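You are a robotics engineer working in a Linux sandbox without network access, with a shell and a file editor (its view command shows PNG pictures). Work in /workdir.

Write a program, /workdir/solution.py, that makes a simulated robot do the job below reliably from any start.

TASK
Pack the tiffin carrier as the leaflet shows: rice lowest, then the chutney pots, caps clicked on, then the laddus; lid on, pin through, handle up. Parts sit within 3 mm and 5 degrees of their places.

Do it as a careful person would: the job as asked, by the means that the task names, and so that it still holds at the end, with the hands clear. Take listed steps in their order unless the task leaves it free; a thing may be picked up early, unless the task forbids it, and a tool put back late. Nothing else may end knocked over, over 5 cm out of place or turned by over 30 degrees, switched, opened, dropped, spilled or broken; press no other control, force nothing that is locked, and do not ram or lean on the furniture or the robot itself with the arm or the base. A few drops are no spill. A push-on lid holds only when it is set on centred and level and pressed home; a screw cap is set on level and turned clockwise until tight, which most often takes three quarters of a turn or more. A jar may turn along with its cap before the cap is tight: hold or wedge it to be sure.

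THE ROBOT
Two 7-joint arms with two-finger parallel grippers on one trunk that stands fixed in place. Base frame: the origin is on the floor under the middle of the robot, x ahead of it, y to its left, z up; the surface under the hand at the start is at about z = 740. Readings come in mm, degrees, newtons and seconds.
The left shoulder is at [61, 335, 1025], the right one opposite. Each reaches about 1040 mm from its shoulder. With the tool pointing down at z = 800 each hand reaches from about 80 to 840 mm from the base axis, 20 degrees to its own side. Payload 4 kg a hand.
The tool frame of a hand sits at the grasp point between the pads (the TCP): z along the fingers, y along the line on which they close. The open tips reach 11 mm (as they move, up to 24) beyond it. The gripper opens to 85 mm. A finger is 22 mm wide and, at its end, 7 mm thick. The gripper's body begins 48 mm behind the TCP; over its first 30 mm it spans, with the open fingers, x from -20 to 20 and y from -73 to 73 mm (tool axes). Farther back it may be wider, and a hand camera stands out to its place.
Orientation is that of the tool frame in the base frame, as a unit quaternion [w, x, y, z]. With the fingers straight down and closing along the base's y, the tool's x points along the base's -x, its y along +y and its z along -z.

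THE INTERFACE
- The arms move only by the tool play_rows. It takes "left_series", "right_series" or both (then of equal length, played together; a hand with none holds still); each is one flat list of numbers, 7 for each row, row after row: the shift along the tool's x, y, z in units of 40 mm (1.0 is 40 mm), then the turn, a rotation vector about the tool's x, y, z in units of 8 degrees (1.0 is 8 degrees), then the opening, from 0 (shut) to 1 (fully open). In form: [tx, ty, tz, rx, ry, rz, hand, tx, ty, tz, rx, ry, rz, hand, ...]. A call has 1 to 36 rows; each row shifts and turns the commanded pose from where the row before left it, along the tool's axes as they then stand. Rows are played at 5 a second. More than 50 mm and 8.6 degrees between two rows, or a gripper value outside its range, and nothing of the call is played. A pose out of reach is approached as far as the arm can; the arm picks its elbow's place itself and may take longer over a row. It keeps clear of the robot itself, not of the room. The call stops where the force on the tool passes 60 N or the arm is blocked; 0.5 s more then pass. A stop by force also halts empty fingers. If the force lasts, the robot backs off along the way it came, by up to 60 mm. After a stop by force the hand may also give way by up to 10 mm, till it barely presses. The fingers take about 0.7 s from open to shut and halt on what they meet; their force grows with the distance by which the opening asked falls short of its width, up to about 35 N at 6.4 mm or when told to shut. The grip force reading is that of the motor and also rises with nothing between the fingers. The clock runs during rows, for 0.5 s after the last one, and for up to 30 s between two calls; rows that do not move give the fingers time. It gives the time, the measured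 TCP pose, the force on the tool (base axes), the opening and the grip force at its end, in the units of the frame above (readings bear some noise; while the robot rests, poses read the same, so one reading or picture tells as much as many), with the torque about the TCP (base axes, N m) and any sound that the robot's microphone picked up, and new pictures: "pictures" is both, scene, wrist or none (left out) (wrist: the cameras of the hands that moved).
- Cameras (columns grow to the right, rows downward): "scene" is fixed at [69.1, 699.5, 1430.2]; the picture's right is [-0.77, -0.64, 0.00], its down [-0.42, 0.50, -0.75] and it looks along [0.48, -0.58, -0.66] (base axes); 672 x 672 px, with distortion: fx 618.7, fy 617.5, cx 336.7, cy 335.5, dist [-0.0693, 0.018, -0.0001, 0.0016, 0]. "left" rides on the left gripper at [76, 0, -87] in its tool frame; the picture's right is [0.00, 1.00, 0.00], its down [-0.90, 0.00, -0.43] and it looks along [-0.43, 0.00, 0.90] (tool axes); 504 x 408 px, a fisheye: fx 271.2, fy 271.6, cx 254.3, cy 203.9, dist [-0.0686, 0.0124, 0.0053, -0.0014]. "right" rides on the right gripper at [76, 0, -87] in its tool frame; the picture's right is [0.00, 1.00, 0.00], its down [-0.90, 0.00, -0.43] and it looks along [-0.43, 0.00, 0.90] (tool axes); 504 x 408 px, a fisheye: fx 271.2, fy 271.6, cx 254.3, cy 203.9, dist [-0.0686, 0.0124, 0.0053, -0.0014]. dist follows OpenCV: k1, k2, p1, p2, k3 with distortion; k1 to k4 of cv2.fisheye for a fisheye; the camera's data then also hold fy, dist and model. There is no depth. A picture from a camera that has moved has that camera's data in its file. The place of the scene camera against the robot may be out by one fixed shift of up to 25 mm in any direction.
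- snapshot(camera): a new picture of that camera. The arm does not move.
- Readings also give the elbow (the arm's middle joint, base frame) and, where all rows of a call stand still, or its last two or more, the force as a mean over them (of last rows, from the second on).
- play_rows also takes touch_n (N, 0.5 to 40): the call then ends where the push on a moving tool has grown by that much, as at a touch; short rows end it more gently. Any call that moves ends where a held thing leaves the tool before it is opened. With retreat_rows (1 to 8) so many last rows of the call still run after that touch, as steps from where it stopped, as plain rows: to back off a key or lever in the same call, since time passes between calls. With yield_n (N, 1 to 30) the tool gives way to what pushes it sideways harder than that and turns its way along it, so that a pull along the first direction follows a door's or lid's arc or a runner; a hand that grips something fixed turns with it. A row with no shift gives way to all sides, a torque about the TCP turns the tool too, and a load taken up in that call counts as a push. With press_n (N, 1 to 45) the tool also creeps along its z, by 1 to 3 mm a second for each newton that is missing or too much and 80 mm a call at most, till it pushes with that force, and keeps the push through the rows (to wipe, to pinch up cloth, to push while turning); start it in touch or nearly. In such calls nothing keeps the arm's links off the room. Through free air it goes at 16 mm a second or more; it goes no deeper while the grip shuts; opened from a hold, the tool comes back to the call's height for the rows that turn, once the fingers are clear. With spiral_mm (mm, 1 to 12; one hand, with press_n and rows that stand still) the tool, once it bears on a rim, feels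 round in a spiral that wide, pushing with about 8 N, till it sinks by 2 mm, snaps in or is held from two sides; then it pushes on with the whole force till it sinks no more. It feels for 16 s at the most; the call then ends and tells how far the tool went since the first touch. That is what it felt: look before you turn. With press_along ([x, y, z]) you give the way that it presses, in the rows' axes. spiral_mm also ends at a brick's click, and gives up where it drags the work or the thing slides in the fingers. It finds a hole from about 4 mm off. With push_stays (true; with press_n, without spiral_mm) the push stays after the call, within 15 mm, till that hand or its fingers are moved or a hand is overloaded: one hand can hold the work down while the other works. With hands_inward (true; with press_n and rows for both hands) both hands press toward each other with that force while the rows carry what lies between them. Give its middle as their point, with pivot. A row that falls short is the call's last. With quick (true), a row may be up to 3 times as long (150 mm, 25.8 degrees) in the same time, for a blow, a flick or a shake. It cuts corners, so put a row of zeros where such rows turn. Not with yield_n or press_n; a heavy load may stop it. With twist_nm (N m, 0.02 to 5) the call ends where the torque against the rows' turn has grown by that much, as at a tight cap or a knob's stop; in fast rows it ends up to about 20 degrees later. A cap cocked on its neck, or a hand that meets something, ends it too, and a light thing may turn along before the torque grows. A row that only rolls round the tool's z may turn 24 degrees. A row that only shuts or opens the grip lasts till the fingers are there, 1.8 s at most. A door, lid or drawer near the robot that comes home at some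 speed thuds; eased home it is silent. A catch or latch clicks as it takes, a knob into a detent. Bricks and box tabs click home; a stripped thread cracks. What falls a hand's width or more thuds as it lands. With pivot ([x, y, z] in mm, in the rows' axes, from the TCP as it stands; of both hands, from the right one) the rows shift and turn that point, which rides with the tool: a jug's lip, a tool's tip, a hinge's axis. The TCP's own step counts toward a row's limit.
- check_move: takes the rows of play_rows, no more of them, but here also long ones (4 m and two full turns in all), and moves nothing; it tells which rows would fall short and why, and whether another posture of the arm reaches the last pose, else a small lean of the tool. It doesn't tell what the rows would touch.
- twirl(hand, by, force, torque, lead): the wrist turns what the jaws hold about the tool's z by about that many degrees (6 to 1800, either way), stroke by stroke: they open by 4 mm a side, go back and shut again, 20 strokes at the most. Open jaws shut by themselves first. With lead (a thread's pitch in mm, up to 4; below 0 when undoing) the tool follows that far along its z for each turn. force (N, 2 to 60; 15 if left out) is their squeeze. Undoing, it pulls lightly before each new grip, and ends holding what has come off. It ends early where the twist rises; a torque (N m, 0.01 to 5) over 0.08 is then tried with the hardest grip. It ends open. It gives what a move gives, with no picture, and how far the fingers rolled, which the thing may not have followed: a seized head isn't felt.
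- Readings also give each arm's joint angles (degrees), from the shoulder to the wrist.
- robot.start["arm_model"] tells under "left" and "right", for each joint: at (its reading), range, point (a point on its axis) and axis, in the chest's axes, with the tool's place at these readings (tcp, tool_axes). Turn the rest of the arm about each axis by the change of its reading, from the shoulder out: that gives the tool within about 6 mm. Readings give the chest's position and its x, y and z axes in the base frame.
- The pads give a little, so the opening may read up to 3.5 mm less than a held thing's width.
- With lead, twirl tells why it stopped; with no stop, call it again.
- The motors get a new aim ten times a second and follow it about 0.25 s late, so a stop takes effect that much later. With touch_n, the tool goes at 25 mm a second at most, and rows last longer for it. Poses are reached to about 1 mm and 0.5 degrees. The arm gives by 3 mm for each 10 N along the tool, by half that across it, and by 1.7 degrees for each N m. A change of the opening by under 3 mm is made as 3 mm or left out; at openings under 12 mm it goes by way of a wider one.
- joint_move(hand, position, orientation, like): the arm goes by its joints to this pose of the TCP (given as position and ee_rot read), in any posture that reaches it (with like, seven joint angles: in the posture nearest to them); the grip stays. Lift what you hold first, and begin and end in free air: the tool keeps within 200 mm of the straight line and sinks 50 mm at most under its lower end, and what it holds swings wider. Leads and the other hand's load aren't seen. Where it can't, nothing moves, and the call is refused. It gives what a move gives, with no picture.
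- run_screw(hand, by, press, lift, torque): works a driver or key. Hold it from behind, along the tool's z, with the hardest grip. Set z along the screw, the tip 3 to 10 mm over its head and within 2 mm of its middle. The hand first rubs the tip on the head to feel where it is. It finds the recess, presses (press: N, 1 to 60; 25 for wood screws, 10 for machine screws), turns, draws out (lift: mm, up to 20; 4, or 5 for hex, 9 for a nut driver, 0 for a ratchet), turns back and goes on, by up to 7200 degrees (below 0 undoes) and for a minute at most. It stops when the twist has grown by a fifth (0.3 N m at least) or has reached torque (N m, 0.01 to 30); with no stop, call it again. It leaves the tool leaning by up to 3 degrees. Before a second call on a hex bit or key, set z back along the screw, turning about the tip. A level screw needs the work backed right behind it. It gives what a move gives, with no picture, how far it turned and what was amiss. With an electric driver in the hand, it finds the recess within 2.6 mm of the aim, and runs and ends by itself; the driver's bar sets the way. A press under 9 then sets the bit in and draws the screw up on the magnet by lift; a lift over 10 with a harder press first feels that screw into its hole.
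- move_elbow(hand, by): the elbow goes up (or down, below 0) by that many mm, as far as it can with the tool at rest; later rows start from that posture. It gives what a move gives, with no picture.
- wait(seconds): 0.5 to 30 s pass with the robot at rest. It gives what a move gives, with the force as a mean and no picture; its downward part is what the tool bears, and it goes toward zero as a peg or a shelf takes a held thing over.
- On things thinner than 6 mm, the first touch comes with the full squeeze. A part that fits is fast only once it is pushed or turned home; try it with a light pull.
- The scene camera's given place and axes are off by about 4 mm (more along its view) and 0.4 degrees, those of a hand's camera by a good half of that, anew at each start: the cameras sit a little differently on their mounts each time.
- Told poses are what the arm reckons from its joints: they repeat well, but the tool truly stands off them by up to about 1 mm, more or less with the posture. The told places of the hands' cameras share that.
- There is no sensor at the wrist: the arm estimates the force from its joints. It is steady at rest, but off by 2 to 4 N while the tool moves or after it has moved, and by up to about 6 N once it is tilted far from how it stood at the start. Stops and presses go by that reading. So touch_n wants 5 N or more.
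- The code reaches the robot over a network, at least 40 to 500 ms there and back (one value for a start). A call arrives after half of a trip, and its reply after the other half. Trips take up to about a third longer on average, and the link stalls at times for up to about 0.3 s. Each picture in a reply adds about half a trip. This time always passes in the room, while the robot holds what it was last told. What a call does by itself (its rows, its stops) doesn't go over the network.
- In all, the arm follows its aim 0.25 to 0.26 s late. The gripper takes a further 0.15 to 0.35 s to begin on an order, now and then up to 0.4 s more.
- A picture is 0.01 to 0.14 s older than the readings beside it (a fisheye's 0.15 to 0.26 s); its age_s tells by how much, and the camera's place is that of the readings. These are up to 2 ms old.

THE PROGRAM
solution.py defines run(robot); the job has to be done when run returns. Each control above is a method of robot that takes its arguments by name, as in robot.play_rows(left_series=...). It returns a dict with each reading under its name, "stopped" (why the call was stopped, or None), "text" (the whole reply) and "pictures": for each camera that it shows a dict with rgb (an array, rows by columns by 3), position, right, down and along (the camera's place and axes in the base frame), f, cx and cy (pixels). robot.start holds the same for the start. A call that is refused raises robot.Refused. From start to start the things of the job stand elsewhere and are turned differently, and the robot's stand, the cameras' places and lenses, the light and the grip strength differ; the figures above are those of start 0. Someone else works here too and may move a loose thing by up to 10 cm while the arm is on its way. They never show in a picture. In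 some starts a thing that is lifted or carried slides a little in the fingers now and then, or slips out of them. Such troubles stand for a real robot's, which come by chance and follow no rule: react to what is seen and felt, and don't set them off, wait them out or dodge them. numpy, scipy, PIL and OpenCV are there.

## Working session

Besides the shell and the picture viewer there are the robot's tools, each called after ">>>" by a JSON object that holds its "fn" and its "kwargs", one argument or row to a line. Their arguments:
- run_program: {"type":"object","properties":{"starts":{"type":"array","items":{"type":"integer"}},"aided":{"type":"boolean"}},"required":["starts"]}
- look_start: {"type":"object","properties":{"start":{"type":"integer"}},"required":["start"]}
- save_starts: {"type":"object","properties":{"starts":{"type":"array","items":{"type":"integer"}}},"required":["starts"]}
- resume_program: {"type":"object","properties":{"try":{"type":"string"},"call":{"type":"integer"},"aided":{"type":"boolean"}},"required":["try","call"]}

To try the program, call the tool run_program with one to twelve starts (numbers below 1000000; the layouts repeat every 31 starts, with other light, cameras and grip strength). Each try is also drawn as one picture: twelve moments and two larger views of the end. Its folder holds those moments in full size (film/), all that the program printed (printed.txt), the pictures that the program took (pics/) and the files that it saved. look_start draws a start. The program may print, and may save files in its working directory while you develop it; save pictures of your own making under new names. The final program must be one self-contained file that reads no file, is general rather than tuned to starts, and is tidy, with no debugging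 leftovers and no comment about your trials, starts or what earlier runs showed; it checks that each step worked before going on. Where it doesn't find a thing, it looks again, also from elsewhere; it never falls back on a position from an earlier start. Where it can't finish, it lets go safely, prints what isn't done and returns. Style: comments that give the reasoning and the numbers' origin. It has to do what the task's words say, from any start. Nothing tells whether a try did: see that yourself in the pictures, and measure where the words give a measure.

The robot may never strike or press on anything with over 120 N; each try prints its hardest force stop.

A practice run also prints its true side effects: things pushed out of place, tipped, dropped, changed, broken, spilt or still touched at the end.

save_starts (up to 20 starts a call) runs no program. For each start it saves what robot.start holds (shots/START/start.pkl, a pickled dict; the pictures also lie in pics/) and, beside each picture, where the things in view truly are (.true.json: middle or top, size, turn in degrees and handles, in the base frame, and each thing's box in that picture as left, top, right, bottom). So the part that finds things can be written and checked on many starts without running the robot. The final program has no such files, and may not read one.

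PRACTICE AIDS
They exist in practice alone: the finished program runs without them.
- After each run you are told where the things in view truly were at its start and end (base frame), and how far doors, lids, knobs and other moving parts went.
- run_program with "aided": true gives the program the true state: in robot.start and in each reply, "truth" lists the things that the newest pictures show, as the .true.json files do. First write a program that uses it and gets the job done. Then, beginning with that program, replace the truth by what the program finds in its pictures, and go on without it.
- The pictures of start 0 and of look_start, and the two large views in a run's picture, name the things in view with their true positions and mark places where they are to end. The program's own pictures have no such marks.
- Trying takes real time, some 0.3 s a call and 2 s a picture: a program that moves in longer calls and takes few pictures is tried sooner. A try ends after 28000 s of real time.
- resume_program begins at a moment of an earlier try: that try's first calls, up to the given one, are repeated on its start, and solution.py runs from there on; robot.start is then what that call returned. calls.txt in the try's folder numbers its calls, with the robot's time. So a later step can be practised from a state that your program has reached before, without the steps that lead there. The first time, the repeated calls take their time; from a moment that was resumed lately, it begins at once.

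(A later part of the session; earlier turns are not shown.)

```bash
cd /workdir/dev && sed -n 420,520p s6.py; cat s5.py
```

```text
        near_enough = {"pot": 2.5, "pin": np.inf}.get(thing.shape, 1.3)
        for tries_left in (3, 2, 1, 0):
            seen = self.inspect(stand.arm, thing, seen)
            self.packed[slot] = thing, seen
            if thing.kind.radius > 50:
                self.offset = flat(seen)
            if apart(seen, aim) < near_enough or not tries_left:
                break
            carry.nudge(frame.pose.R @ flat(aim - seen))

    def inspect(self, arm, thing, place):
        seen = self.scene.frame.holds(thing, place, self.overview(arm))
        if seen is None:
            raise Trouble(f"the {thing.name} is not at its place")
        return seen

    def raise_handle(self):
        """Swings the handle up to its stop by its grip, until a picture shows it there."""
        frame = self.scene.frame
        arm, R = next(handle_ways(self.arms, frame.pose), (None, None))
        if arm is None:
            raise Trouble("the handle can't be reached")
        for each in self.arms:
            each.cruise = TABLE + HINGE_Z + HANDLE_REACH + 45
        for _ in range(4):
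            self.overview(arm)
            if frame.raised > RAISED - 3:
                self.finished = True
                return self.use(None)
            arc = [handle_grasp(frame.pose, R, raised) for raised in np.arange(frame.raised, RAISED + 2.5, 2.5)]
            arm.travel(*arm.ascent(arc[0])[:2:-1], opening=30)
            try:
                if not arm.feel(arc[0], 5):
                    arm.grip(11.5)  # lightly, so that the grip can roll between the pads
                    arm.play(arc, still=2)
            except Slip as slip:
                print(slip)
            finally:
                arm.grip(30)
                arm.move(arm.pose.moved(-20 * arm.pose.R[:, 2]), step=10)
        raise Trouble("the handle does not stay up")

    def put_down(self):
        """Frees the hand, on free table if there is any."""
        carry, scene = self.carry, self.scene
        if carry is None or carry.in_hand is None:
            return
        kept = [np.array([(*scene.frame.pose.p, 250)])]  # the frame may have been moved by 100 mm
        for _ in range(4):
            if not carry.grips():
                break
            stand = carry.thing is not scene.frame and scene.free_stand(carry.arm, carry.thing, carry.hold, carry.arm, kept)
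            try:
                return carry.leave(stand or carry.source)
            except Trouble as trouble:
                print(trouble)
                kept.append(np.array([(*(stand or carry.source).pose.p, 80)]))
        else:
            carry.arm.feel(carry.arm.pose.lifted_to(TABLE), 5)
        carry.release()

    def run(self):
        for arm in self.arms:
            arm.park()
        while not self.finished and self.setbacks < 7:
            try:
                self.put_down()
                self.survey()
                self.prepare()
                while self.done < len(STEPS):
                    self.step()
                self.raise_handle()
            except Trouble as trouble:
                print(trouble)
                self.setbacks += 1
        self.put_down()
        self.use(None)


def run(robot):
    job = Job(robot)
    try:
        job.run()
    except Trouble as trouble:
        print(trouble)
    if not job.finished:
        print("Not done:", ", ".join([step.name for step in STEPS[job.done:]] + ["handle"]))


# ---------------------------------------------------------------- planning

Step = namedtuple("Step", "name place")                      # the place of the thing's foot, in frame axes
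Hold = namedtuple("Hold", "tool opening width release")      # the tool's pose in the thing's axes; openings
Fitting = namedtuple("Fitting", "hold place entry")          # a way into the frame: from place + entry to place
Stand = namedtuple("Stand", "arm thing hold pose slant")     # a thing's pose at which an arm can take or leave it

POT_SLOTS = {"green pot": 90, "red pot": 210, "white pot": 330}  # as in the leaflet's view from above
STEPS = [Step("rice tier", FLOOR * Z), Step("tier", (FLOOR + PITCH) * Z),
         *(Step(name, polar(36.5, slot, FLOOR + PITCH + TIER_FLOOR)) for name, slot in POT_SLOTS.items()),
         *(Step("cap", polar(36.5, slot, FLOOR + PITCH + TIER_FLOOR + CAP_SEAT)) for slot in POT_SLOTS.values()),
         Step("tier", (FLOOR + 2 * PITCH) * Z),
         *(Step("laddu", polar(40, slot, FLOOR + 2 * PITCH + TIER_FLOOR)) for slot in (45, 135, 225, 315)),
         Step("lid", (FLOOR + 3 * PITCH) * Z), Step("pin", np.array([91.5, 0, HOLE_Z]))]

# The point that the pads close on, how far it lies behind their tips, the
# opening on the way in, the thing's width there, and the opening to let go.
GRIPS = {"tier": ((0, 67.3, 42), 13, 26, 3.5, 18), "lid": ((0, 0, 25), 8, 50, 27, 45),
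         "pot": ((0, 0, 22), 7, 64, 46, 51), "cap": ((0, 0, 8), 3.6, 72, 52.5, 58),
         "laddu": ((0, 0, 20), 8, 60, 39, 46), "frame": ((UPRIGHT_X, -15, 188), 13, 24, 3, 20)}


def make_hold(point, R, depth, opening, width, release):
    """The hold is raised as far as it takes to keep the fingers 1.2 mm off the table."""
    tool = tips_at(point + depth * R[:, 2], R, width)
    lowest = tool.out(hand_balls(round(width))[:, :3])[:, 2].min()
    return Hold(tool.moved(max(1.2 - lowest, 0) * Z), opening, width, release)


def round_hold(shape, lean, side=1):
    point, *sizes = GRIPS[shape]
    return make_hold(np.multiply(point, (1, side, 1)), pointing_down(0, lean), *sizes)


def pin_hold(along, yaw, lean, roll=0):
    """A hold on the head or, further along, on the shaft; the roll is about the pin."""
    pin = Pin.lying(0 * X, 0).moved(-TABLE * Z)
    sizes = (4, 30, 16.6, 28) if along < 12 else (4, 15, 4.6, 15)
    hold = make_hold(pin.out(along * X), turn(X, roll) @ pointing_down(yaw, lean), *sizes)
    return hold._replace(tool=pin.inverse() @ hold.tool)


@lru_cache(None)
def table_holds(shape):
    """Holds for moving a thing about on the table, the surest first."""
    if shape == "frame":
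        # An upright's faces are pinched beside the handle's hinge.
        point, *sizes = GRIPS[shape]
        return [make_hold(np.add(np.multiply(point, (x, 1, 1)), 0.2 * lean * Y), turn(X, lean) @ pointing_down(yaw), *sizes)
                for lean in (0, 20) for x in (1, -1) for yaw in (90, 270)]
    if shape == "pin":
        # A pin that lies far off and across the arm can only be reached with a roll, which the head is too low for.
        ways = [(0, lean, 0) for lean in (0, 15, 30, 40)] + [(along, lean, 0) for along in (30, 75) for lean in (0, 25)]
        ways += [(30, 15, 10), (30, 0, 15), (30, 0, 22)]
        return [pin_hold(along, yaw, a, b) for along, lean, roll in ways for yaw in (0, 180)
                for a in {lean, -lean} for b in {roll, -roll}]
    return [round_hold(shape, lean, side) for lean in (0, -15, -25, 15, -35, 25, -42)
            for side in ((1, -1) if shape == "tier" else (1,))]


def fittings(step):
    """The ways to bring the step's thing to its place, the roomiest first.

    They were found by testing the hand's shape against the frame, the tier
    and the neighbours; each leaves 3 mm or more. Fingers close along the
    tier's wall, and the wrist leans to the middle to miss the uprights.
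    """
    shape, slot = step.name.split()[-1], heading(step.place)
    if shape == "pin":
        # The lean keeps the hand behind the head and off the upright.
        entry = (UPRIGHT_X + 14 + PIN_TIP - step.place[0]) * X
        return [Fitting(pin_hold(-4, 0, 30), standing(step.place, 180), entry)]
    if shape == "tier":
        # Held on the side away from the handle, with the camera towards one upright or the other.
        ways = [(90 + side * (90 - yaw), lean, side) for side in (-1, 1)
                for yaw, lean in ((12, 0), (-8, -15), (-15, -25), (22, 15), (-28, -35), (25, 25))]
    elif shape == "lid":
        ways = [(yaw, lean, 1) for lean in (0, -15, -25, -35) for yaw in range(0, 360, 45)]
    elif shape == "laddu":
        skew = -8 * np.sign(step.place[0] * step.place[1])
        ways = [(slot + 180 + skew / 2, -20, 1), (slot + 180 + skew, -11, 1), (slot + skew, 11, 1)]
    elif step.place[1] > 0:
        ways = [(slot, 6, 1), (slot + 180, -15, 1), (slot + 180, -25, 1)]
    else:
        ways = [(slot + 180, lean, 1) for lean in (-15, -10, -22)]
    return [Fitting(round_hold(shape, lean, side), standing(step.place, yaw), (FRAME_TOP + 10 - step.place[2]) * Z)
            for yaw, lean, side in ways]


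FITTINGS = [fittings(step) for step in STEPS]


def fitting_ease(arm, frame_pose, fitting):
    tool = fitting.place @ fitting.hold.tool
    return min(arm.ease(frame_pose @ tool), arm.ease(frame_pose @ tool.moved(fitting.entry)))


def handle_grasp(frame_pose, R, raised):
    """The pads hold the handle's 11 mm grip 9 mm behind their tips."""
    return frame_pose @ tips_at(handle_line([90], raised)[0] + 9 * R[:, 2], R, 11)


def handle_ways(arms, frame_pose):
    """Arms and tool axes (in frame axes) that can swing the handle up, the most upright first."""
    for (roll, lean), arm, yaw in product(((0, 0), (20, 0), (-20, 0), (0, 20), (0, -20)), arms, (0, 180)):
        R = turn(X, roll) @ pointing_down(yaw, lean)
        if all(arm.ease(handle_grasp(frame_pose, R, raised).moved(over * Z)) > 1
               for raised, over in ((FOLDED, 0), (FOLDED, 45), (40, 0), (RAISED, 20))):
            yield arm, R


class Scene:
    """What stands on the table, and where the arms can take and leave things."""

    def __init__(self, table, things, arms, setbacks):
        self.table, self.arms, self.fresh = table, arms, True
        self.setbacks = setbacks  # how often the present step has failed
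        self.frame = next(t for t in things if t.name == "frame")
        self.loose = [t for t in things if t is not self.frame]
        self.goal = None  # the frame's pose to be, while it has yet to be put there
        self.fixtures = [posts for posts in (table.rest_posts(things), table.leaflet_posts()) if len(posts)]

    def obstacles(self, *but):
        return self.fixtures + [t.posts() for t in (self.frame, *self.loose) if t not in but]

    def check_around(self, thing, view):
        """A neighbour that has left its place may now stand in the hand's way."""
        for other in () if self.fresh else self.loose:
            if other is not thing and apart(other.pose.p, thing.pose.p) < 170 + other.kind.radius \
                    and other.in_view(view, 0.6) and not other.refit([view], 4):
                inside = other.pose.out(other.outline[:, :3] * (0.7, 0.7, 1))
                if view.sample(view.shares["table"], inside).mean() > 0.2:
                    raise Trouble(f"the {other.name} has been moved")

    def top(self, thing):
        """The TCP's height for carrying the thing. The frame need only clear the tiers, the pin's tip the leaflet."""
        return {"frame": TABLE + 272, "pin": TABLE + 310}.get(thing.shape, CRUISE)

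    def room(self, stand, obstacles):
        """The least gap on the way up from a stand. What the load starts on or beside doesn't count."""
        arm, thing, hold = stand[:3]
        load = placed(hold.tool.inverse(), thing.underside())
        least = 20
        for n, pose in enumerate(arm.ascent(stand.pose @ hold.tool, stand.slant, self.top(thing))):
            least = min(least, clearance(arm.balls(pose, hold.opening), obstacles))
            if n > 2:
                least = min(least, clearance(placed(pose, load), obstacles) + 2)
            if least < 3:
                break
        return least

    def best_stand(self, stands, enough=12):
        """The first of the stands with enough room, else the roomiest with 3 mm, else None."""
        best, most = None, 3
        for stand in stands:
            for slant in (False, True)[:1 + (stand.hold.tool.R[2, 2] > -0.99)]:
                room = self.room(stand._replace(slant=slant), self.obstacles(stand.thing))
                if room > most:
                    best, most = stand._replace(slant=slant), room + 1
                if room >= enough:
                    return best
        return best

    def stands(self, arm, thing, hold, pose):
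        """The stands within reach for a thing at a pose, the easiest first. Round things may be taken from any side."""
        poses = [pose] if thing.shape in ("frame", "pin") else [standing(pose.p, yaw) for yaw in range(0, 360, 12)]
        rated = [(arm.ease(pose @ hold.tool), n) for n, pose in enumerate(poses)]
        return [Stand(arm, thing, hold, poses[n], False) for ease, n in sorted(rated, reverse=True) if ease > 1]

    def in_turn(self, ways):
        """After every second setback, the next of the ways comes first."""
        first = self.setbacks // 2 % len(ways)
        return ways[first:] + ways[:first]

    def usable(self, number):
        return [(arm, fitting) for fitting in self.in_turn(FITTINGS[number]) for arm in self.arms
                if fitting_ease(arm, self.goal or self.frame.pose, fitting) > 0]

    def direct_way(self, number, places):
        """A stand at one of the places (thing, pose) and a fitting that go together, or None."""
        options = [(fitting, stand) for arm, fitting in self.usable(number)
                   for thing, pose in places for stand in self.stands(arm, thing, fitting.hold, pose)]
        stand = self.best_stand(stand for _, stand in options)
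        return stand and (stand, next(f for f, s in options if s.hold is stand.hold))

    def gaps(self, obstacles):
        """For each cell of the table's map, its distance to the nearest obstacle or edge."""
        free = self.table.on_table.copy()
        for x, y, _, radius in np.vstack(obstacles):
            row, column = self.table.cells(np.array([x, y]))
            cv2.circle(free, (int(column), int(row)), int(radius / self.table.STEP), 0, -1)
        return cv2.distanceTransform(free, cv2.DIST_L2, 5) * self.table.STEP

    def free_poses(self, thing, arm, kept=()):
        """Poses for the thing on free table, roomy ones in the arm's easy reach first."""
        # The hand needs 150 mm round the frame's middle.
        frame = np.array([(*pose.p, 150) for pose in (self.frame.pose, self.goal) if pose])
        gaps = self.gaps([*self.obstacles(thing), frame, *kept])
        points, rated = self.table.grid[::7, ::7].reshape(-1, 3), []
        points = points[gaps[::7, ::7].ravel() > thing.kind.radius + 12]
        for yaw in range(0, 360, 30) if thing.shape == "pin" else (0,):
            balls = placed(standing(0 * Z, yaw), thing.underside())
            gap = (gaps[self.table.cells(points[:, None] + balls[:, :3])] - balls[:, 3]).min(1)
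            merit = np.minimum(gap, 50) - np.abs(np.linalg.norm(flat(points - arm.shoulder), axis=1) - 500) / 8 \
                - np.linalg.norm(points - self.frame.pose.p, axis=1) / 100
            rated += [(m, p, yaw) for m, p, g in zip(merit, points, gap) if g > 12]
        rated.sort(key=lambda r: -r[0])
        return [Pin.lying(p, yaw) if thing.shape == "pin" else standing(p) for _, p, yaw in rated[:150]]

    def free_stand(self, arm, thing, hold, near, kept=(), then=None):
        """Where the arm can leave a thing that it holds, near an arm and fit for the step `then`, or None."""
        for pose in self.free_poses(thing, near, kept):
            stand = self.best_stand(self.stands(arm, thing, hold, pose)[:5])
            if stand and (then is None or self.direct_way(then, [(thing, pose)])):
                return stand

    def way_aside(self, thing, kept=(), then=None):
        """Stands to take a thing and to leave it on free table, or None."""
        take = self.best_stand((stand for hold in table_holds(thing.shape) for arm in self.in_turn(self.arms)
                                for stand in self.stands(arm, thing, hold, thing.pose)), enough=8)
        packers = [arm for arm, _ in self.usable(then)] if then is not None else []
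        if take:
            near = packers[0] if packers and take.arm not in packers else take.arm
            leave = self.free_stand(take.arm, thing, take.hold, near, kept, then)
            return leave and (take, leave)

    def suits(self, frame_pose, done, least):
        """Whether the steps to come can be done with the frame there, each by the arm on its things' side."""
        for number in range(done, len(STEPS)):
            big = KINDS[STEPS[number].name].radius > 50
            alike = [t.pose.p for t in self.loose if (t.kind.radius > 50) == big] or [frame_pose.p]
            arm = min(self.arms, key=lambda a: apart(a.shoulder, np.mean(alike, 0)))
            if not any(fitting_ease(arm, frame_pose, fitting) > least for fitting in FITTINGS[number]):
                return False
        return any(handle_ways(self.arms, frame_pose))

    def in_the_way(self, p):
        return [t for t in self.loose if clearance(np.array([(*p, 71)]), [t.posts()]) < 12]

    def frame_goal(self, done):
        """The pose for the frame that suits all steps and takes the least work."""
        here, gaps = self.frame.pose, self.gaps(self.fixtures)
        points = np.vstack([here.p, self.table.grid[::5, ::5][gaps[::5, ::5] > 78]])
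        cost = np.linalg.norm(points - here.p, axis=1) / 100
        for thing in self.loose:
            posts = thing.posts()
            gap = (cdist(points[:, :2], posts[:, :2]) - posts[:, 3]).min(1) - 71
            # Things in the way must be moved first, and near ones are hard to take.
            cost += (gap < 12) * (6 if thing.kind.radius > 50 else 3) + np.clip((60 - gap) / 30, 0, 1.6)
        yaws = here.yaw + np.array(sorted(range(-180, 180, 10), key=abs))
        for p in points[np.argsort(cost)]:
            # No fitting for the slots nearest to the arm reaches further than 660 mm.
            if min(apart(p, arm.shoulder) for arm in self.arms) < 660:
                for yaw in yaws:
                    if self.suits(standing(p, yaw), done, 4):
                        return standing(p, yaw)
        raise Trouble("there is no place for the frame within reach")

    def frame_way(self, goal):
        """Stands to take the frame and leave it at the goal, or turned as near to that as one hold allows."""
        takes = [self.best_stand(self.stands(arm, self.frame, hold, self.frame.pose))
                 for hold in table_holds("frame") for arm in self.arms]
        for short in sorted(range(-150, 180, 30), key=abs):
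            for take in filter(None, takes):
                leave = self.best_stand(self.stands(take.arm, self.frame, take.hold, standing(goal.p, goal.yaw + short)))
                if leave:
                    return take, leave
        raise Trouble("the frame can't be reached")
```

```bash
cd /workdir/dev && cat s4.py; cat dbg.py
```

```text
# ------------------------------------------------------------------ things
# All sizes were measured on the things, in pictures and by the fingers' opening.

FLOOR, PITCH = 2.6, 50.0   # the lowest tier's foot stands this high, each next one by PITCH higher
TIER_FLOOR = 6.4           # a tier's floor over its foot
CAP_SEAT = 22.0            # a clicked cap's foot over its pot's
FRAME_TOP, HOLE_Z, HINGE_Z, UPRIGHT_X = 207.0, 188.5, 200.5, 73.0
HANDLE_REACH, FOLDED, RAISED = 99.7, -10.0, 90.0
PIN_TIP, PIN_HEAD, PIN_SLOPE = 195.5, 8.3, 1.55  # tip from the head's middle, head's radius, slope as it lies


def handle_line(degrees, raised):
    """Points of the handle's arch in frame axes, the handle raised from level by an angle."""
    x, y, _ = polar(1, np.asarray(degrees, float)).T
    return np.outer(79 * x, X) + np.outer(HANDLE_REACH * y ** 0.71, turn(X, raised) @ Y) + HINGE_Z * Z


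def handle_outline(raised):
    wire = np.concatenate([np.arange(1, 10, 1.5), np.arange(11, 68, 3)])
    return np.vstack([rod(handle_line(wire, raised), 1.9), rod(handle_line(180 - wire, raised), 1.9),
                      rod(handle_line(np.arange(74, 107, 4), raised), 5.5)])


def pin_outline():
    """The pin's origin is the middle of its head, its x towards the tip."""
    ends = [ring(PIN_HEAD - 0.5, x, 24)[:, (2, 0, 1, 5, 3, 4, 6, 7)] for x in (-12.5, 12.5)]
    return np.vstack([rod(np.outer(np.linspace(-10, 10, 10), X), PIN_HEAD),
                      rod(np.outer(np.linspace(18, PIN_TIP - 4, 36), X), 2.4), *ends])


# `colour` fills the outline; `border` is the colour whose border the outline follows (None: any edge).
Kind = namedtuple("Kind", "count radius height outline colour border")
KINDS = {
    "frame": Kind(1, 71, 8, ring(71.7, 7.5, 96), None, None),
    "rice tier": Kind(1, 69, 55, ring(69.5, 54, 96), "rice", None),
    "lid": Kind(1, 69, 30, ring(69.6, 6.5, 96), None, None),
    "tier": Kind(2, 69, 55, ring(69.5, 54, 96), None, None),
    "laddu": Kind(4, 20.5, 40, ring(0, 22.3, 48, rounding=19.3), "orange", "orange"),
    "cap": Kind(3, 26.5, 11, ring(27, 11, 48, wall=10), "blue", "blue"),
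    "red pot": Kind(1, 23, 30, ring(22.5, 29, 48), "red", "red"),
    "green pot": Kind(1, 23, 30, ring(22.5, 29, 48), "green", "green"),
    "white pot": Kind(1, 23, 30, ring(22.5, 29, 48), "grey", None),
    "pin": Kind(1, PIN_HEAD, PIN_HEAD, pin_outline(), "red", None),
}
SURE = 0.25  # mean edge strength: a true outline has 0.4 to 0.65, a chance one under 0.2


class Thing:
    """A loose thing; its pose is that of the middle of its foot."""

    sure = SURE

    def __init__(self, name, pose):
        self.name, self.kind, self.pose = name, KINDS[name], pose
        self.shape = name.split()[-1]
        self.outline, self.strength = self.kind.outline, 0.0

    def fit(self, views, freedoms):
        """Moves the thing to where the views show it. Returns whether they do."""
        pose, self.strength = fit_outline(self.outline, self.kind.border, self.pose, views, freedoms)
        if self.strength > self.sure:
            self.pose = pose
        return self.strength > self.sure

    def refit(self, views, by):
        return self.fit(views, shifts(by, X, Y))

    def in_view(self, view, share=0.3):
        return view.sample(view.shown, contour(self.outline, self.pose, view.camera.p)[0]).mean() > share

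    def locate(self, views):
        """Finds the whole pose from a rough place."""
        return self.refit(views, 8)

    def posts(self):
        steps = {"laddu": ((27, 20.5), (35, 16), (40, 9)), "lid": ((13, 69), (30, 14))}
        return placed(self.pose, np.array([(0, 0, *step) for step in
                                           steps.get(self.name, [(self.kind.height, self.kind.radius)])]))

    def underside(self):
        """Balls, in the thing's own axes, that stand for it while it is carried."""
        return np.array([(*p, 0) for p in polar(self.kind.radius, np.arange(0, 360, 10))])

    def best_of(self, poses, views):
        self.pose = max(poses, key=lambda pose: evidence(self.outline, None, pose, views, grain=2)[0][0])


class Frame(Thing):
    """The carrier's frame with what is stacked in it: up to three tiers, then the lid."""

    sure = 0.22  # of an upright's rounded edges only the outer side shows

    def __init__(self, name, pose, stacked=0, raised=FOLDED):
        super().__init__(name, pose)
        self.stack(stacked, raised)

    def stack(self, stacked, raised=FOLDED):
        self.stacked, self.raised = stacked, raised
        top = KINDS[("frame", "tier", "tier", "tier", "lid")[stacked]]
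        foot = FLOOR + PITCH * (stacked - 1) if stacked else 0
        self.rim, self.top = top.outline + np.eye(8)[2] * foot, foot + top.height
        heights = np.linspace(max(self.top, 100), FRAME_TOP - 5, 8)
        sides = [edge(np.outer(heights, Z) + (x * UPRIGHT_X, y * 9.7, 0), np.tile(s * Z, (8, 1)), 1.6)
                 for x, y, s in product((-1, 1), repeat=3)]
        # A tier may stand 2 mm off the middle, so only the frame's own parts tell its pose.
        self.outline = np.vstack([handle_outline(raised), *sides, self.rim[:0 if stacked else None]])

    def refit(self, views, by):
        return self.fit(views, shifts(by, X, Y) + turns(0.8 * by, Z))

    def locate(self, views):
        middle = fit_outline(self.rim, None, self.pose, views, shifts(8, X, Y))[0].p
        self.best_of([standing(middle, yaw) for yaw in range(0, 360, 3)], views)
        return self.refit(views, 4)

    def holds(self, thing, place, view):
        """Where, in frame axes, a view from above shows a thing that is to stand near the place; or None."""
        thing.pose = self.pose @ standing(place, 180)
        if thing.in_view(view, 0.6) and thing.refit([view], 7):
            # The dark gap at the tier's wall makes a pot look about 1 mm further out than it stands.
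            return self.pose.into(thing.pose.p) * ((0.97, 0.97, 1) if thing.shape == "pot" else 1)
        return None

    def find_handle(self, view):
        angles = np.arange(FOLDED, RAISED + 10)
        strengths = [evidence(handle_outline(a), None, self.pose, [view], grain=1)[0][0] for a in angles]
        self.stack(self.stacked, angles[np.argmax(strengths)])

    def tipping(self, view):
        """The degrees by which the full carrier is tipped away from a camera on its +x side, going by its seams."""
        seams = np.vstack([rod(polar(69, np.arange(-75, 76, 5), z), 1.5) for z in np.arange(4) * PITCH + 6.6])
        x, y, _ = self.pose.R.T
        about_far_edge = (*np.cross(np.radians(9) * y, 71 * x), *9 * y)
        pose, _ = fit_outline(seams, None, self.pose, [view], shifts(3, y) + [about_far_edge])
        return -turn_vector(pose.R @ self.pose.R.T) @ y

    def posts(self):
        """The top tier is an open ring, so the fingers may go into it."""
        arch = handle_line(np.arange(1, 180, 2.5), self.raised)
        thick = np.where(np.abs(arch[:, :1]) < 28, 5.5, 2)
        rows = [np.hstack([arch + thick * Z, thick]),
                [(x * UPRIGHT_X, y, FRAME_TOP, 1.6) for x in (-1, 1) for y in np.linspace(-9.5, 9.5, 7)],
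                [(*point, 1.2) for point in polar(68, np.arange(0, 360, 3), self.rim[0, 2] + 1)]]
        if self.stacked == 4:
            rows.append([(0, 0, self.top, 14), (0, 0, self.top - 18, 62)])
        return placed(self.pose, np.vstack(rows))


class Pin(Thing):
    """The locking pin, which may lie flat or with one end up on something."""

    @staticmethod
    def lying(p, yaw, slope=PIN_SLOPE, z=PIN_HEAD):
        return Pose(at_height(p, TABLE + z), turn(Z, yaw) @ turn(Y, slope))

    @property
    def is_flat(self):
        return np.all(self.pose.out([0 * X, PIN_TIP * X])[:, 2] - TABLE < (PIN_HEAD + 3, 7))

    def refit(self, views, by):
        return self.fit(views, shifts(by, X, Y) + turns(0.5 * by, Z))

    def locate(self, views):
        self.best_of([self.lying(self.pose.p, yaw, s, 14) for yaw in range(0, 360, 2) for s in (3, -4)], views)
        for size in (8, 3):
            freedoms = shifts(size, X, Y, Z) + turns(size / 2, Z, self.pose.R[:, 1])
            self.pose = fit_outline(self.outline, None, self.pose, views, freedoms)[0]
        if self.is_flat:
            self.pose = self.lying(self.pose.p, self.pose.yaw)
        return self.refit(views, 3)

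    def posts(self):
        line = self.pose.out(np.outer(np.arange(-6, PIN_TIP, 6), X))
        thick = np.where(np.arange(len(line))[:, None] < 3, PIN_HEAD + 1, 3)
        return np.hstack([line + thick * Z, thick])

    def underside(self):
        return np.array([(x, 0, 0, PIN_HEAD if x < 12 else 2.5) for x in np.arange(-6, PIN_TIP, 6)])


class TableMap:
    """The table seen from above, put together from several views."""

    STEP = 3.0

    def __init__(self, views):
        self.views, self.levels = views, {}
        self.grid = level_grid((0, -1150), (1200, 900), self.STEP, TABLE)
        self.bare = self.level(0)["table"]
        self.on_table = np.zeros(self.bare.shape, np.uint8)
        cells = cv2.findNonZero(cv2.erode(np.uint8(self.bare > 0.5), self.disc(9)))
        if cells is None:
            raise Trouble("the table is not to be seen")
        cv2.fillConvexPoly(self.on_table, cv2.convexHull(cells), 1)

    def level(self, z):
        """For each colour, how surely each spot at a height has it. Slanting views count less."""
        z = 8 * round(z / 8)
        if z not in self.levels:
            points, total, weights = self.grid + z * Z, 0, 1e-3
            for v in self.views:
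                pixels = v.project(points)
                weight = values(v.shown, pixels) * np.float32(unit(v.camera.p - points)[..., 2] - 0.45).clip(0)
                total, weights = total + weight * [values(v.shares[c], pixels) for c in COLOURS], weights + weight
            self.levels[z] = dict(zip(COLOURS, total / weights))
        return self.levels[z]

    def cells(self, points):
        """The map's index of each point."""
        steps = np.round((points[..., :2] - self.grid[0, 0, :2]) / self.STEP).astype(int)
        return tuple(np.clip(steps[..., i], 0, self.bare.shape[i] - 1) for i in (0, 1))

    def disc(self, outer, inner=-1.0):
        cells = int(outer / self.STEP)
        far = self.STEP * np.hypot(*np.mgrid[-cells:cells + 1, -cells:cells + 1])
        return np.uint8((far <= outer) & (far > inner))

    def mean(self, image, outer, inner=-1.0):
        kernel = self.disc(outer, inner)
        return cv2.filter2D(image, -1, kernel / kernel.sum())

    def spots(self, thing):
        """Places where a patch of the thing's size and colour lies within bare table, best first."""
        kind, pin = thing.kind, thing.name == "pin"
        share = self.level(16 if pin else (thing.rim if thing.name == "frame" else thing.outline)[0, 2])
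        inside = share[kind.colour] if kind.colour else 1 - share["table"]
        around = 1 - inside if pin else share["table"]
        match = self.mean(inside, 0.85 * kind.radius) * self.mean(around, kind.radius + 12, kind.radius + 3) ** 2
        peaks = (match * self.on_table > 0.12) & (match == cv2.dilate(match, self.disc(kind.radius + 6)))
        return [(self.grid[peaks][i], match[peaks][i]) for i in np.argsort(-match[peaks])[:kind.count + 6]]

    def patch(self, image, least_width):
        """The cells of the largest patch on the table that is at least this wide, or None."""
        mask = cv2.morphologyEx(np.uint8(image * self.on_table > 0.6), cv2.MORPH_OPEN, np.ones([least_width // 3] * 2))
        count, labels, stats, _ = cv2.connectedComponentsWithStats(mask)
        return np.float32(self.grid[labels == 1 + stats[1:, 4].argmax()][:, :2]) if count > 1 else None

    def rest_posts(self, things):
        """The pin's rest: a board of 140 x 40 x 8 with notched blocks, 24 high, at its ends."""
        wood = sum(self.level(8)[colour] for colour in ("wood", "orange", "red"))
        for thing in things:
            if thing.shape != "pin":
                wood[np.linalg.norm(self.grid - thing.pose.p, axis=2) < thing.kind.radius + 8] = 0
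        cells = self.patch(cv2.morphologyEx(wood, cv2.MORPH_CLOSE, self.disc(9)), 21)  # the pin may lie across it
        if cells is None:
            return np.zeros((0, 4))
        middle, sides, angle = cv2.minAreaRect(cells)
        rest = standing((*middle, TABLE), angle + 90 * (sides[1] > sides[0]))
        return placed(rest, np.array([(x, y, 25 if abs(x) > 50 else 8, 7) for x in range(-64, 65, 8) for y in (-14, 0, 14)]))

    def leaflet_posts(self):
        """The leaflet: from its foot, the long side towards the robot, it rises at 61 degrees to 270 mm."""
        cells = self.patch(self.bare < 0.25, 45)
        if cells is None:
            return np.zeros((0, 4))
        corners = cv2.approxPolyDP(cv2.convexHull(cells), 6, True)[:, 0]
        a, b = min(zip(corners, np.roll(corners, 1, 0)),
                   key=lambda side: np.linalg.norm(side[0] + side[1]) / 2 - min(apart(*side), 350))
        leaflet = standing((*a, TABLE), heading(a - b) + 90)
        behind, along = ((cells - a) @ leaflet.R[:2, :2]).T
        foot = along[behind < 40]
        return placed(leaflet, np.array([(x, y, min(1.8 * x + 8, 275), 9) for x in range(6, 170, 12)
                                         for y in np.linspace(foot.min(), foot.max(), 36)]))


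def find_things(table, wanted, stacked, raised):
    """The wanted things (names with their counts) that the map's views show."""
    found = []
    for name in KINDS:
        make = {"frame": partial(Frame, stacked=stacked, raised=raised), "pin": Pin}.get(name, Thing)
        candidates = []
        for p, match in table.spots(make(name, standing(Z))) if wanted[name] else ():
            thing = make(name, standing(p))
            # The pin alone may lie over another thing, but its head can't be the red pot.
            if all(apart(p, other.pose.p) > other.kind.radius + thing.kind.radius - 10 for other in found) \
                    and thing.locate(table.views):
                candidates.append((thing.strength * match ** 0.5, thing))
        for _, thing in sorted(candidates, key=lambda c: -c[0]):
            same = [other for other in found if other.name == name]
            if len(same) < wanted[name] and all(apart(thing.pose.p, o.pose.p) > 30 for o in same):
                found.append(thing)
    return found


# ======================= DEV ONLY
import pickle,time,traceback
np.set_printoptions(precision=1,suppress=True,linewidth=200)
_N=[0]; _J=[None]; _T0=time.time()
def _w(*a):
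    with open('dev.txt','a') as f: print(f"#{_N[0]}",*a,file=f)
_call=Rig.call
def _logged(self,control,**a):
    r=_call(self,control,**a); _N[0]+=1
    with open('log.txt','a') as f:
        h=[k[:-7] for k in a if k.endswith('series')]+[a.get('hand',a.get('camera'))]
        o='left' if h[0]=='right' else 'right'
        f.write(f"#{_N[0]} {control} { {k:(v if not k.endswith('series') else len(v)//7) for k,v in a.items()} }\n"+' | '.join(l for l in r['text'].split('\n') if not l.startswith((o,'chest')) and 'elbow:' not in l and 'joints allow' not in l)+'\n')
    if control!='snapshot':
        x=[l for l in r['text'].split('\n') if not l.startswith(('left_','right_','clock','chest')) and 'as was asked' not in l and 'joints allow' not in l and not(control=='move_elbow' and 'out of reach' in l)]
        if x: _w('TEXT',x)
    return r
Rig.call=_logged
_look=Arm.look
def _l(self):
    v=_look(self); v.tag=_N[0]; v.truth=self.rig.reading.get('truth')
    p=dict(self.rig.reading['pictures'][self.name]); j=_J[0]; c=j and j.carry
    ctx=dict(done=j.done,frame=j.scene and (j.scene.frame.pose.p,j.scene.frame.pose.R,j.scene.frame.stacked),thing=c and c.thing.name,pose=c and (c.thing.pose.p,c.thing.pose.R),
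             in_hand=c and c.in_hand and (c.in_hand.p,c.in_hand.R),who=[f.name for f in traceback.extract_stack()[-5:-1]]) if j else {}
    pickle.dump(dict(pic=p,p=v.tool.p,R=v.tool.R,w=v.width,err=self.mount_error,mount=self.mount,hand=self.name,truth=v.truth,ctx=ctx),open(f'v{_N[0]:03d}.pkl','wb'))
    return v
Arm.look=_l
_NAME={'frame':'tiffin frame','tier':'tiffin tier','lid':'tiffin lid','cap':'blue pot cap','pin':'locking pin','red pot':'chutney pot','green pot':'chutney pot','white pot':'chutney pot'}
def _mid(th): return th.pose.out((91.5,0,0)) if th.name=='pin' else th.pose.out(Z*{'frame':103.5,'laddu':19,'cap':5.5}.get(th.shape,th.kind.height/2))
def _err(th,T):
    c=_mid(th); t=min((t for t in T or [] if t['name']==_NAME.get(th.name,th.name)),key=lambda t:np.linalg.norm(t['centre']-c),default=None)
    if t is None: return '-'
    s=f"e{c-t['centre']}"
    if th.name=='frame': s+=f"/{wrap(th.pose.yaw-t['yaw']):.1f}d"
    if th.name=='pin': s+=f"/{wrap(th.pose.yaw+180-t['yaw']):.1f}d"
    elif t.get('tilt'): s+=f" tilt{t['tilt']}"
    return s
_fit=Thing.fit
def _f(self,views,fr):
    p=self.pose; ok=_fit(self,views,fr)
    if len(views)==1 and not any(f.name=='check_around' for f in traceback.extract_stack()) or (len(views)==1 and not ok):
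        _w(f"  fit {self.name} h{views[0].tool.p[2]-TABLE:.0f} s{self.strength:.2f} d{self.pose.p-p.p}",_err(self,getattr(views[0],'truth',None)),'' if ok else 'FAIL')
    return ok
Thing.fit=_f
def _wrap(cls,name,after=None):
    g=getattr(cls,name)
    def h(self,*a,**k):
        rig=_J[0].rig
        if not after: _w(name,getattr(getattr(self,'thing',None),'name',''),f"t={rig.reading['clock']:.0f}")
        r=g(self,*a,**k)
        if after: _w('  '+name,after(self,a,r))
        return r
    setattr(cls,name,h)
for _n in('leave','pack','thread','nudge'): _wrap(Carry,_n)
for _n in('survey','raise_handle','put_down'): _wrap(Job,_n)
_tk=Carry.take
def _t(self):
    R=(self.source.pose@self.hold.tool).R
    _w('take',self.thing.name,self.arm.name,self.source.pose.p[:2],f"lean{angle_between(R[:,2],-Z):.0f}",'slant'*self.source.slant,f"t={self.arm.rig.reading['clock']:.0f} real={time.time()-_T0:.0f}"); _tk(self)
Carry.take=_t
_wrap(Carry,'close',lambda s,a,r:f"w{s.arm.width} f{s.arm.read('finger_force')} off{s.in_hand.p-s.hold.tool.inverse().p}")
_wrap(Carry,'set_down',lambda s,a,r:f"{s.arm.pose.p-a[0].p} {'' if r else 'EARLY'}")
_wrap(Frame,'tipping',lambda s,a,r:f"{r:.1f} F{_J[0].active.read('force')@s.pose.R} pin {_pinrel(a[0].truth,s)}")
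_wrap(Frame,'find_handle',lambda s,a,r:f"{s.raised}")
def _pinrel(T,fr):
    p=[t for t in T or [] if t['name']=='locking pin']; F=[t for t in T or [] if t['name']=='tiffin frame']
    if not p: return ''
    if F: P=standing(at_height(F[0]['centre'],TABLE),F[0]['yaw'])
    else: P=fr.pose
    return f"{P.into(p[0]['centre'])} yaw{wrap(p[0]['yaw']-P.yaw):.1f} tilt{p[0].get('tilt')} ftilt{F and F[0].get('tilt')}"
_wrap(Carry,'look',lambda s,a,r:f"load {_err(s.thing,r.truth)} w{s.arm.width} slid{s.slid(s.in_hand,s.taken):.1f} raw{_S[0]:.1f}")
_S=[0]; _sl=Carry.slid
def _slid(a,b):
    r=_sl(a,b)
    if traceback.extract_stack()[-2].name=='look': _S[0]=r
    return r
Carry.slid=staticmethod(_slid)
def _packed(s,a,r):
    T=s.rig.reading.get('truth') or []; F=[t for t in T if t['name']=='tiffin frame']
    if not F: return ''
    F=standing(at_height(F[0]['centre'],TABLE),F[0]['yaw']); st=STEPS[s.done-1]
    t=min((t for t in T if t['name']==_NAME.get(st.name,st.name)),key=lambda t:np.linalg.norm(t['centre']-F.out(st.place+Z*15)),default=None)
    if t is None: return 'none'
    e=F.into(t['centre'])-st.place*(st.name!='pin'); _R.append(f"{st.name[:3]}{np.hypot(*e[:2]):.1f}"+(f"t{t['tilt']}" if t.get('tilt') and st.name!='pin' else ''))
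    oth=[]
    for o in STEPS[:s.done-1]:
        u=min((u for u in T if u['name']==_NAME.get(o.name,o.name)),key=lambda u:np.linalg.norm(u['centre']-F.out(o.place+Z*15)),default=None)
        if u is not None and np.linalg.norm(u['centre']-F.out(o.place+Z*15))<20: oth.append(f"{o.name[:2]}{apart(F.into(u['centre']),o.place):.1f}")
    _w('  others',*oth)
    return f"seen{(r-st.place)[:2]} TRUE {st.name} off{e[:2]} foot{t['foot_top_z'][0]-TABLE-st.place[2]:.1f} tilt{t.get('tilt')}"
_R=[]
_wrap(Job,'inspect',_packed)
_wrap(Job,'overview',lambda s,a,r:f"cam{s.scene.frame.pose.into(r.camera.p)} yaw{wrap(yaw_and_tilt(r.tool.R)[0]-s.scene.frame.pose.yaw):.0f} lean{angle_between(r.tool.R[:,2],-Z):.0f}")
_ji=Job.__init__
def _i(self,robot): _J[0]=self; _ji(self,robot)
Job.__init__=_i
_ti=Trouble.__init__
def _tt(self,*a): _w('TROUBLE',*a); Exception.__init__(self,*a)
Trouble.__init__=_tt
_run=run
def run(robot):
    try: _run(robot)
    finally: print(' '.join(_R),f"real {time.time()-_T0:.0f}s")
```

```bash
cd /workdir/dev && cat s3.py
```

```text
# ----------------------------------------------------------------- cameras

# Colours as log(R/G) and log(B/G), less those of the table's green; measured on the things.
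COLOURS = dict(table=(0, 0), grey=(0.29, 0.11), blue=(-0.4, 0.6), green=(-0.13, -0.6), rice=(0.4, -0.63),
               orange=(0.8, -1.2), red=(1.2, -0.2), wood=(0.68, -0.3))


class View:
    """A picture from a hand's fisheye camera, with the tool's pose and opening."""

    def __init__(self, picture, tool, width, mount, mount_error):
        self.rgb, self.tool, self.width = np.asarray(picture["rgb"]), tool, width
        u, _, vt = np.linalg.svd(np.array([picture[k] for k in ("right", "down", "along")], float).T)
        # The camera's place is counted from the tool's, so that what is seen fits the arm's readings.
        self.told = Pose(tool.out(mount), u @ vt)
        self.focal = np.array([picture["f"], picture["fy"]], float)
        self.centre = np.array([picture["cx"], picture["cy"]], float)
        self.k = np.array(picture["dist"], float)
        self.edge_maps = {}
        self.correct(mount_error)

    def correct(self, error):
        """Puts the camera off its told pose by a shift and a turn in its own axes."""
        self.camera = self.told @ Pose(error[:3], turn(error[3:], 1))

    def lens(self, t2):
        k = self.k
        return 1 + t2 * (k[0] + t2 * (k[1] + t2 * (k[2] + t2 * k[3])))

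    def project(self, points):
        q = self.camera.into(points)
        r = np.hypot(q[..., 0], q[..., 1]) + 1e-9
        t = np.minimum(np.arctan2(r, q[..., 2]), 1.5)
        return q[..., :2] * (t * self.lens(t * t) / r)[..., None] * self.focal + self.centre

    def hit(self, pixels, z):
        """Where the pixels' rays meet the level z."""
        d = (np.asarray(pixels, float) - self.centre) / self.focal
        t = bent = np.linalg.norm(d, axis=-1) + 1e-12
        for _ in range(8):
            t = bent / self.lens(t * t)
        rays = np.concatenate([d * (np.sin(t) / bent)[..., None], np.cos(t)[..., None]], -1) @ self.camera.R.T
        return self.camera.p + rays * ((z - self.camera.p[2]) / np.minimum(rays[..., 2], -1e-3))[..., None]

    def blank(self, mask, points):
        """Clears the mask where the convex body with these corners is seen."""
        cv2.fillConvexPoly(mask, cv2.convexHull(np.int32(np.round(self.project(points)))), 0)

    @cached_property
    def shown(self):
        """1 where the picture shows the room, 0 on the hand and outside the lens's circle."""
        rows, columns = self.rgb.shape[:2]
        v, u = np.mgrid[:rows, :columns]
        mask = np.float32(np.hypot(u - columns / 2, v - rows / 2) < 0.545 * columns)
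        mask[int(0.86 * rows):] = 0  # the palm
        mask[:2] = mask[:, :2] = mask[:, -2:] = 0
        corners = np.array(list(product((-1, 1), repeat=3)))
        for block in hand_blocks(round(self.width)):
            points = block[0] + corners @ block[1:]
            if points[:, 2].max() > -47:
                self.blank(mask, self.tool.out(points))
        return cv2.erode(mask, np.ones((3, 3)))

    def hide(self, points):
        """Leaves the convex body with these corners out of all that follows."""
        self.blank(self.shown, points)
        self.edge_maps.clear()

    @cached_property
    def tones(self):
        """Per pixel log(R/G), log(B/G) and log(G), less those of the table's green.

        Taking the table as the zero removes the light's and the camera's cast.
        """
        logs = np.log(cv2.GaussianBlur(self.rgb.astype(np.float32), (0, 0), 0.6) + 6)
        tones = np.dstack([logs[..., 0] - logs[..., 1], logs[..., 2] - logs[..., 1], logs[..., 1]])
        sample = tones[(self.shown > 0) & (tones[..., 2] > 3.3)][::5]
        zero = np.array([-0.33, -0.19, 4.3])  # the table under white light
        for radius in (0.2, 0.12, 0.08, 0.08):
            near = sample[np.hypot(*(sample[:, :2] - zero[:2]).T) < radius]
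            if len(near) > 200:
                zero = np.median(near, 0)
        return (tones - zero).astype(np.float32)

    @cached_property
    def shares(self):
        """For each colour, how surely (0 to 1) each pixel has it rather than another."""
        odds = {name: np.exp(-np.minimum(self.off(name) ** 2, 2) / 0.04) for name in COLOURS}
        total = sum(odds.values())
        return {name: value / total for name, value in odds.items()}

    def off(self, colour):
        u, v = COLOURS[colour]
        return np.hypot(self.tones[..., 0] - u, self.tones[..., 1] - v)

    def edges(self, colour, blur):
        """Per pixel the edge's strength (up to 1) and doubled direction, as a vector.

        Doubling makes dark-to-light and light-to-dark alike, as mirroring
        steel needs, and lets a pattern's edges cancel. With a colour, only
        the borders of that colour count.
        """
        if (colour, blur) not in self.edge_maps:
            if blur:
                field = cv2.GaussianBlur(self.edges(colour, 0), (0, 0), blur) * np.hypot(1, blur / 1.3)
            else:
                image = self.tones
                if colour:
                    tint = np.float32(COLOURS[colour])
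                    image = np.clip(image[..., :2] @ tint / (0.6 * tint @ tint), 0, 1) * 1.5
                dx, dy = (np.atleast_3d(cv2.Scharr(image, -1, *order, scale=1 / 32)) for order in ((1, 0), (0, 1)))
                field = np.dstack([(dx * dx - dy * dy).sum(2), 2 * (dx * dy).sum(2)])
                size = np.linalg.norm(field, axis=2) ** 0.5 + 1e-6
                field *= (self.shown / size / (size + 0.2))[..., None]  # the table's mottling stays under 0.05
            self.edge_maps[colour, blur] = np.float32(field)
        return self.edge_maps[colour, blur]

    def sample(self, image, points):
        return values(image, self.project(points))


def values(image, pixels):
    """The image's values at an array of pixels; 0 outside."""
    shape = pixels.shape[:-1]
    found = cv2.remap(image, np.float32(pixels).reshape(-1, shape[-1], 2), None, cv2.INTER_LINEAR)
    return found.reshape(shape + image.shape[2:])


def level_grid(low, high, step, z):
    """Points of a level rectangle, indexed [x, y]."""
    xs, ys = (np.arange(low[i], high[i] + step / 2, step) for i in (0, 1))
    return np.stack(np.broadcast_arrays(xs[:, None], ys[None, :], z), -1)


def vertex(before, at, after):
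    """Where the parabola through three samples peaks, from the middle one."""
    return np.clip(0.5 * (before - after) / np.minimum(before - 2 * at + after, -1e-9), -1, 1)


def calibrate(views):
    """Finds how a hand's camera sits off its told pose, and corrects the views.

    The table's mottling must lie at the same place from every side, so
    patches of it are matched between the views. Returns None if too few match.
    """
    step, half, reach = 1.25, 16, 9
    middle = np.mean([v.tool.p for v in views], 0)
    grid = level_grid(middle - 300, middle + 300, step, TABLE)
    maps = []
    for v in views:
        tones = v.sample(v.tones, grid)
        plain = (np.hypot(tones[..., 0], tones[..., 1]) < 0.17) & (v.sample(v.shown, grid) > 0.99)
        grain = cv2.GaussianBlur(tones[..., 2], (0, 0), 0.9) - cv2.GaussianBlur(tones[..., 2], (0, 0), 4)
        maps.append((grain, cv2.blur(np.float32(plain), (2 * half + 9,) * 2) > 0.99))
    pairs, wide = [], half + reach
    for a, b in combinations(range(len(views)), 2):
        spots, shifted = [], []
        for i, j in product(range(wide, len(grid) - wide - 1, half), repeat=2):
            if not (maps[a][1][i, j] and maps[b][1][i, j]):
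                continue
            fit = cv2.matchTemplate(maps[b][0][i - wide:i + wide + 1, j - wide:j + wide + 1],
                                    maps[a][0][i - half:i + half + 1, j - half:j + half + 1], cv2.TM_CCOEFF_NORMED)
            k, m = np.unravel_index(fit.argmax(), fit.shape)
            if fit[k, m] > 0.45 and 0 < k < 2 * reach and 0 < m < 2 * reach:
                shift = np.array([k + vertex(*fit[k - 1:k + 2, m]), m + vertex(*fit[k, m - 1:m + 2]), reach]) - reach
                spots.append(grid[i, j])
                shifted.append(grid[i, j] + step * shift)
        if len(spots) >= 8:
            pairs.append([(views[n], views[n].project(p)) for n, p in ((a, spots), (b, shifted))])
    if len(pairs) < 3:
        return None

    def misfit(x):
        for v in views:
            v.correct(x[:6])
        gaps = []
        for pair in pairs:
            # The arm's own errors make the table seem to slope a little: x[6:], in mm per m.
            ends = [v.hit(px, TABLE + (v.hit(px, TABLE) - middle)[:, :2] @ x[6:] / 1000) for v, px in pair]
            # Gaps count in proportion to the cameras' height, or a lower camera would always fit better.
            height = np.mean([v.camera.p[2] for v, _ in pair]) - TABLE
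            gaps.append((ends[0] - ends[1])[:, :2].ravel() * 350 / height * min(1, 5 / len(ends[0]) ** 0.5))
        # The mounts are out by some 2 mm and 0.25 degrees; that settles what the table leaves open.
        return np.concatenate([*gaps, x[:3] / 2, x[3:6] / 0.25, x[6:] / 1.5])

    fit = least_squares(misfit, np.zeros(8), loss="soft_l1", f_scale=0.4, bounds=(-8, 8))
    misfit(fit.x)
    return fit.x[:6]


# ---------------------------------------------------------------- outlines

def edge(points, tangents, rounding=0.0, wall=0.0):
    """An outline's rows: point, tangent, radius of the rounding about it, height of a wall under it."""
    return np.column_stack([points, tangents, np.full((len(points), 2), (rounding, wall))])


def ring(radius, z, count, **shape):
    around = np.arange(count) * 360 / count
    return edge(polar(radius, around, z), polar(1, around + 90), **shape)


def rod(points, radius):
    along = unit(np.gradient(points, axis=0))
    return np.vstack([edge(points, along, radius), edge(points, -along, radius)])


def contour(outline, pose, camera):
    """The outline's points as seen from the camera's place, and their tangents."""
    points, tangents = pose.out(outline[:, :3]), outline[:, 3:6] @ pose.R.T
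    rays = points - camera
    outward = unit(np.cross(rays, tangents))
    radius, wall = outline[:, 6:7], outline[:, 7:8]
    radius = radius / np.sqrt(np.maximum(1 - radius ** 2 / (rays ** 2).sum(1, keepdims=True), 0.1))
    return points + radius * outward - wall * pose.R[:, 2] * (outward @ pose.R[:, 2:] < 0), tangents


def evidence(outline, colour, pose, views, moves=np.zeros((1, 6)), grain=0.0):
    """The summed edge strength along the outline for each small move, and how many points are in view.

    A move is a shift and a turn about the pose's place; `grain` blurs by that many mm.
    """
    total, count = np.zeros(len(moves)), 0
    for v in views:
        points, tangents = contour(outline, pose, v.camera.p)
        pixels = v.project(points)
        seen = values(v.shown, pixels) > 0.99
        if not seen.any():
            continue
        points, (x, y) = points[seen], unit(v.project(points + tangents) - pixels)[seen].T
        blur = grain * v.focal[0] / np.linalg.norm(points.mean(0) - v.camera.p)
        moved = points + moves[:, None, :3] + np.cross(np.radians(moves[:, None, 3:]), points - pose.p)
        found = v.sample(v.edges(colour, int(2 ** np.round(np.log2(blur + 1e-6)))), moved)
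        total += found[..., 0] @ (y * y - x * x) - found[..., 1] @ (2 * x * y)
        count += len(points)
    return total, count


def fit_outline(outline, colour, pose, views, freedoms):
    """The pose that puts the outline on the pictures' edges, and their mean strength there.

    Each freedom is a move (see `evidence`) as large as may be needed. They
    are tried on ever finer grids; a small cost keeps what isn't seen as it was.
    """
    freedoms = np.array(freedoms, float)
    across = (41, 15, 9, 5, 5)[len(freedoms) - 1]
    grid = np.array(list(product(np.linspace(-1, 1, across), repeat=len(freedoms))))
    lever = np.radians(np.linalg.norm(outline[:, :3], axis=1).mean() / 2)
    reach = np.linalg.norm(freedoms * (1, 1, 1, lever, lever, lever), axis=1).max()
    span, gone = 1.0, np.zeros(len(freedoms))
    while span * reach > 0.25:
        step = 2 * span / (across - 1)
        total, _ = evidence(outline, colour, pose, views, span * grid @ freedoms, 0.5 * step * reach)
        best = span * grid[np.argmax(total - ((gone + span * grid) ** 2).sum(1))]
        move = best @ freedoms
        pose, gone, span = Pose(pose.p + move[:3], turn(move[3:], 1) @ pose.R), gone + best, 1.3 * step
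    total, count = evidence(outline, colour, pose, views)
    return pose, total[0] / max(count, len(outline) / 4)


def shifts(size, *axes):
    return [(*size * axis, 0, 0, 0) for axis in axes]


def turns(size, *axes):
    return [(0, 0, 0, *size * axis) for axis in axes]
```

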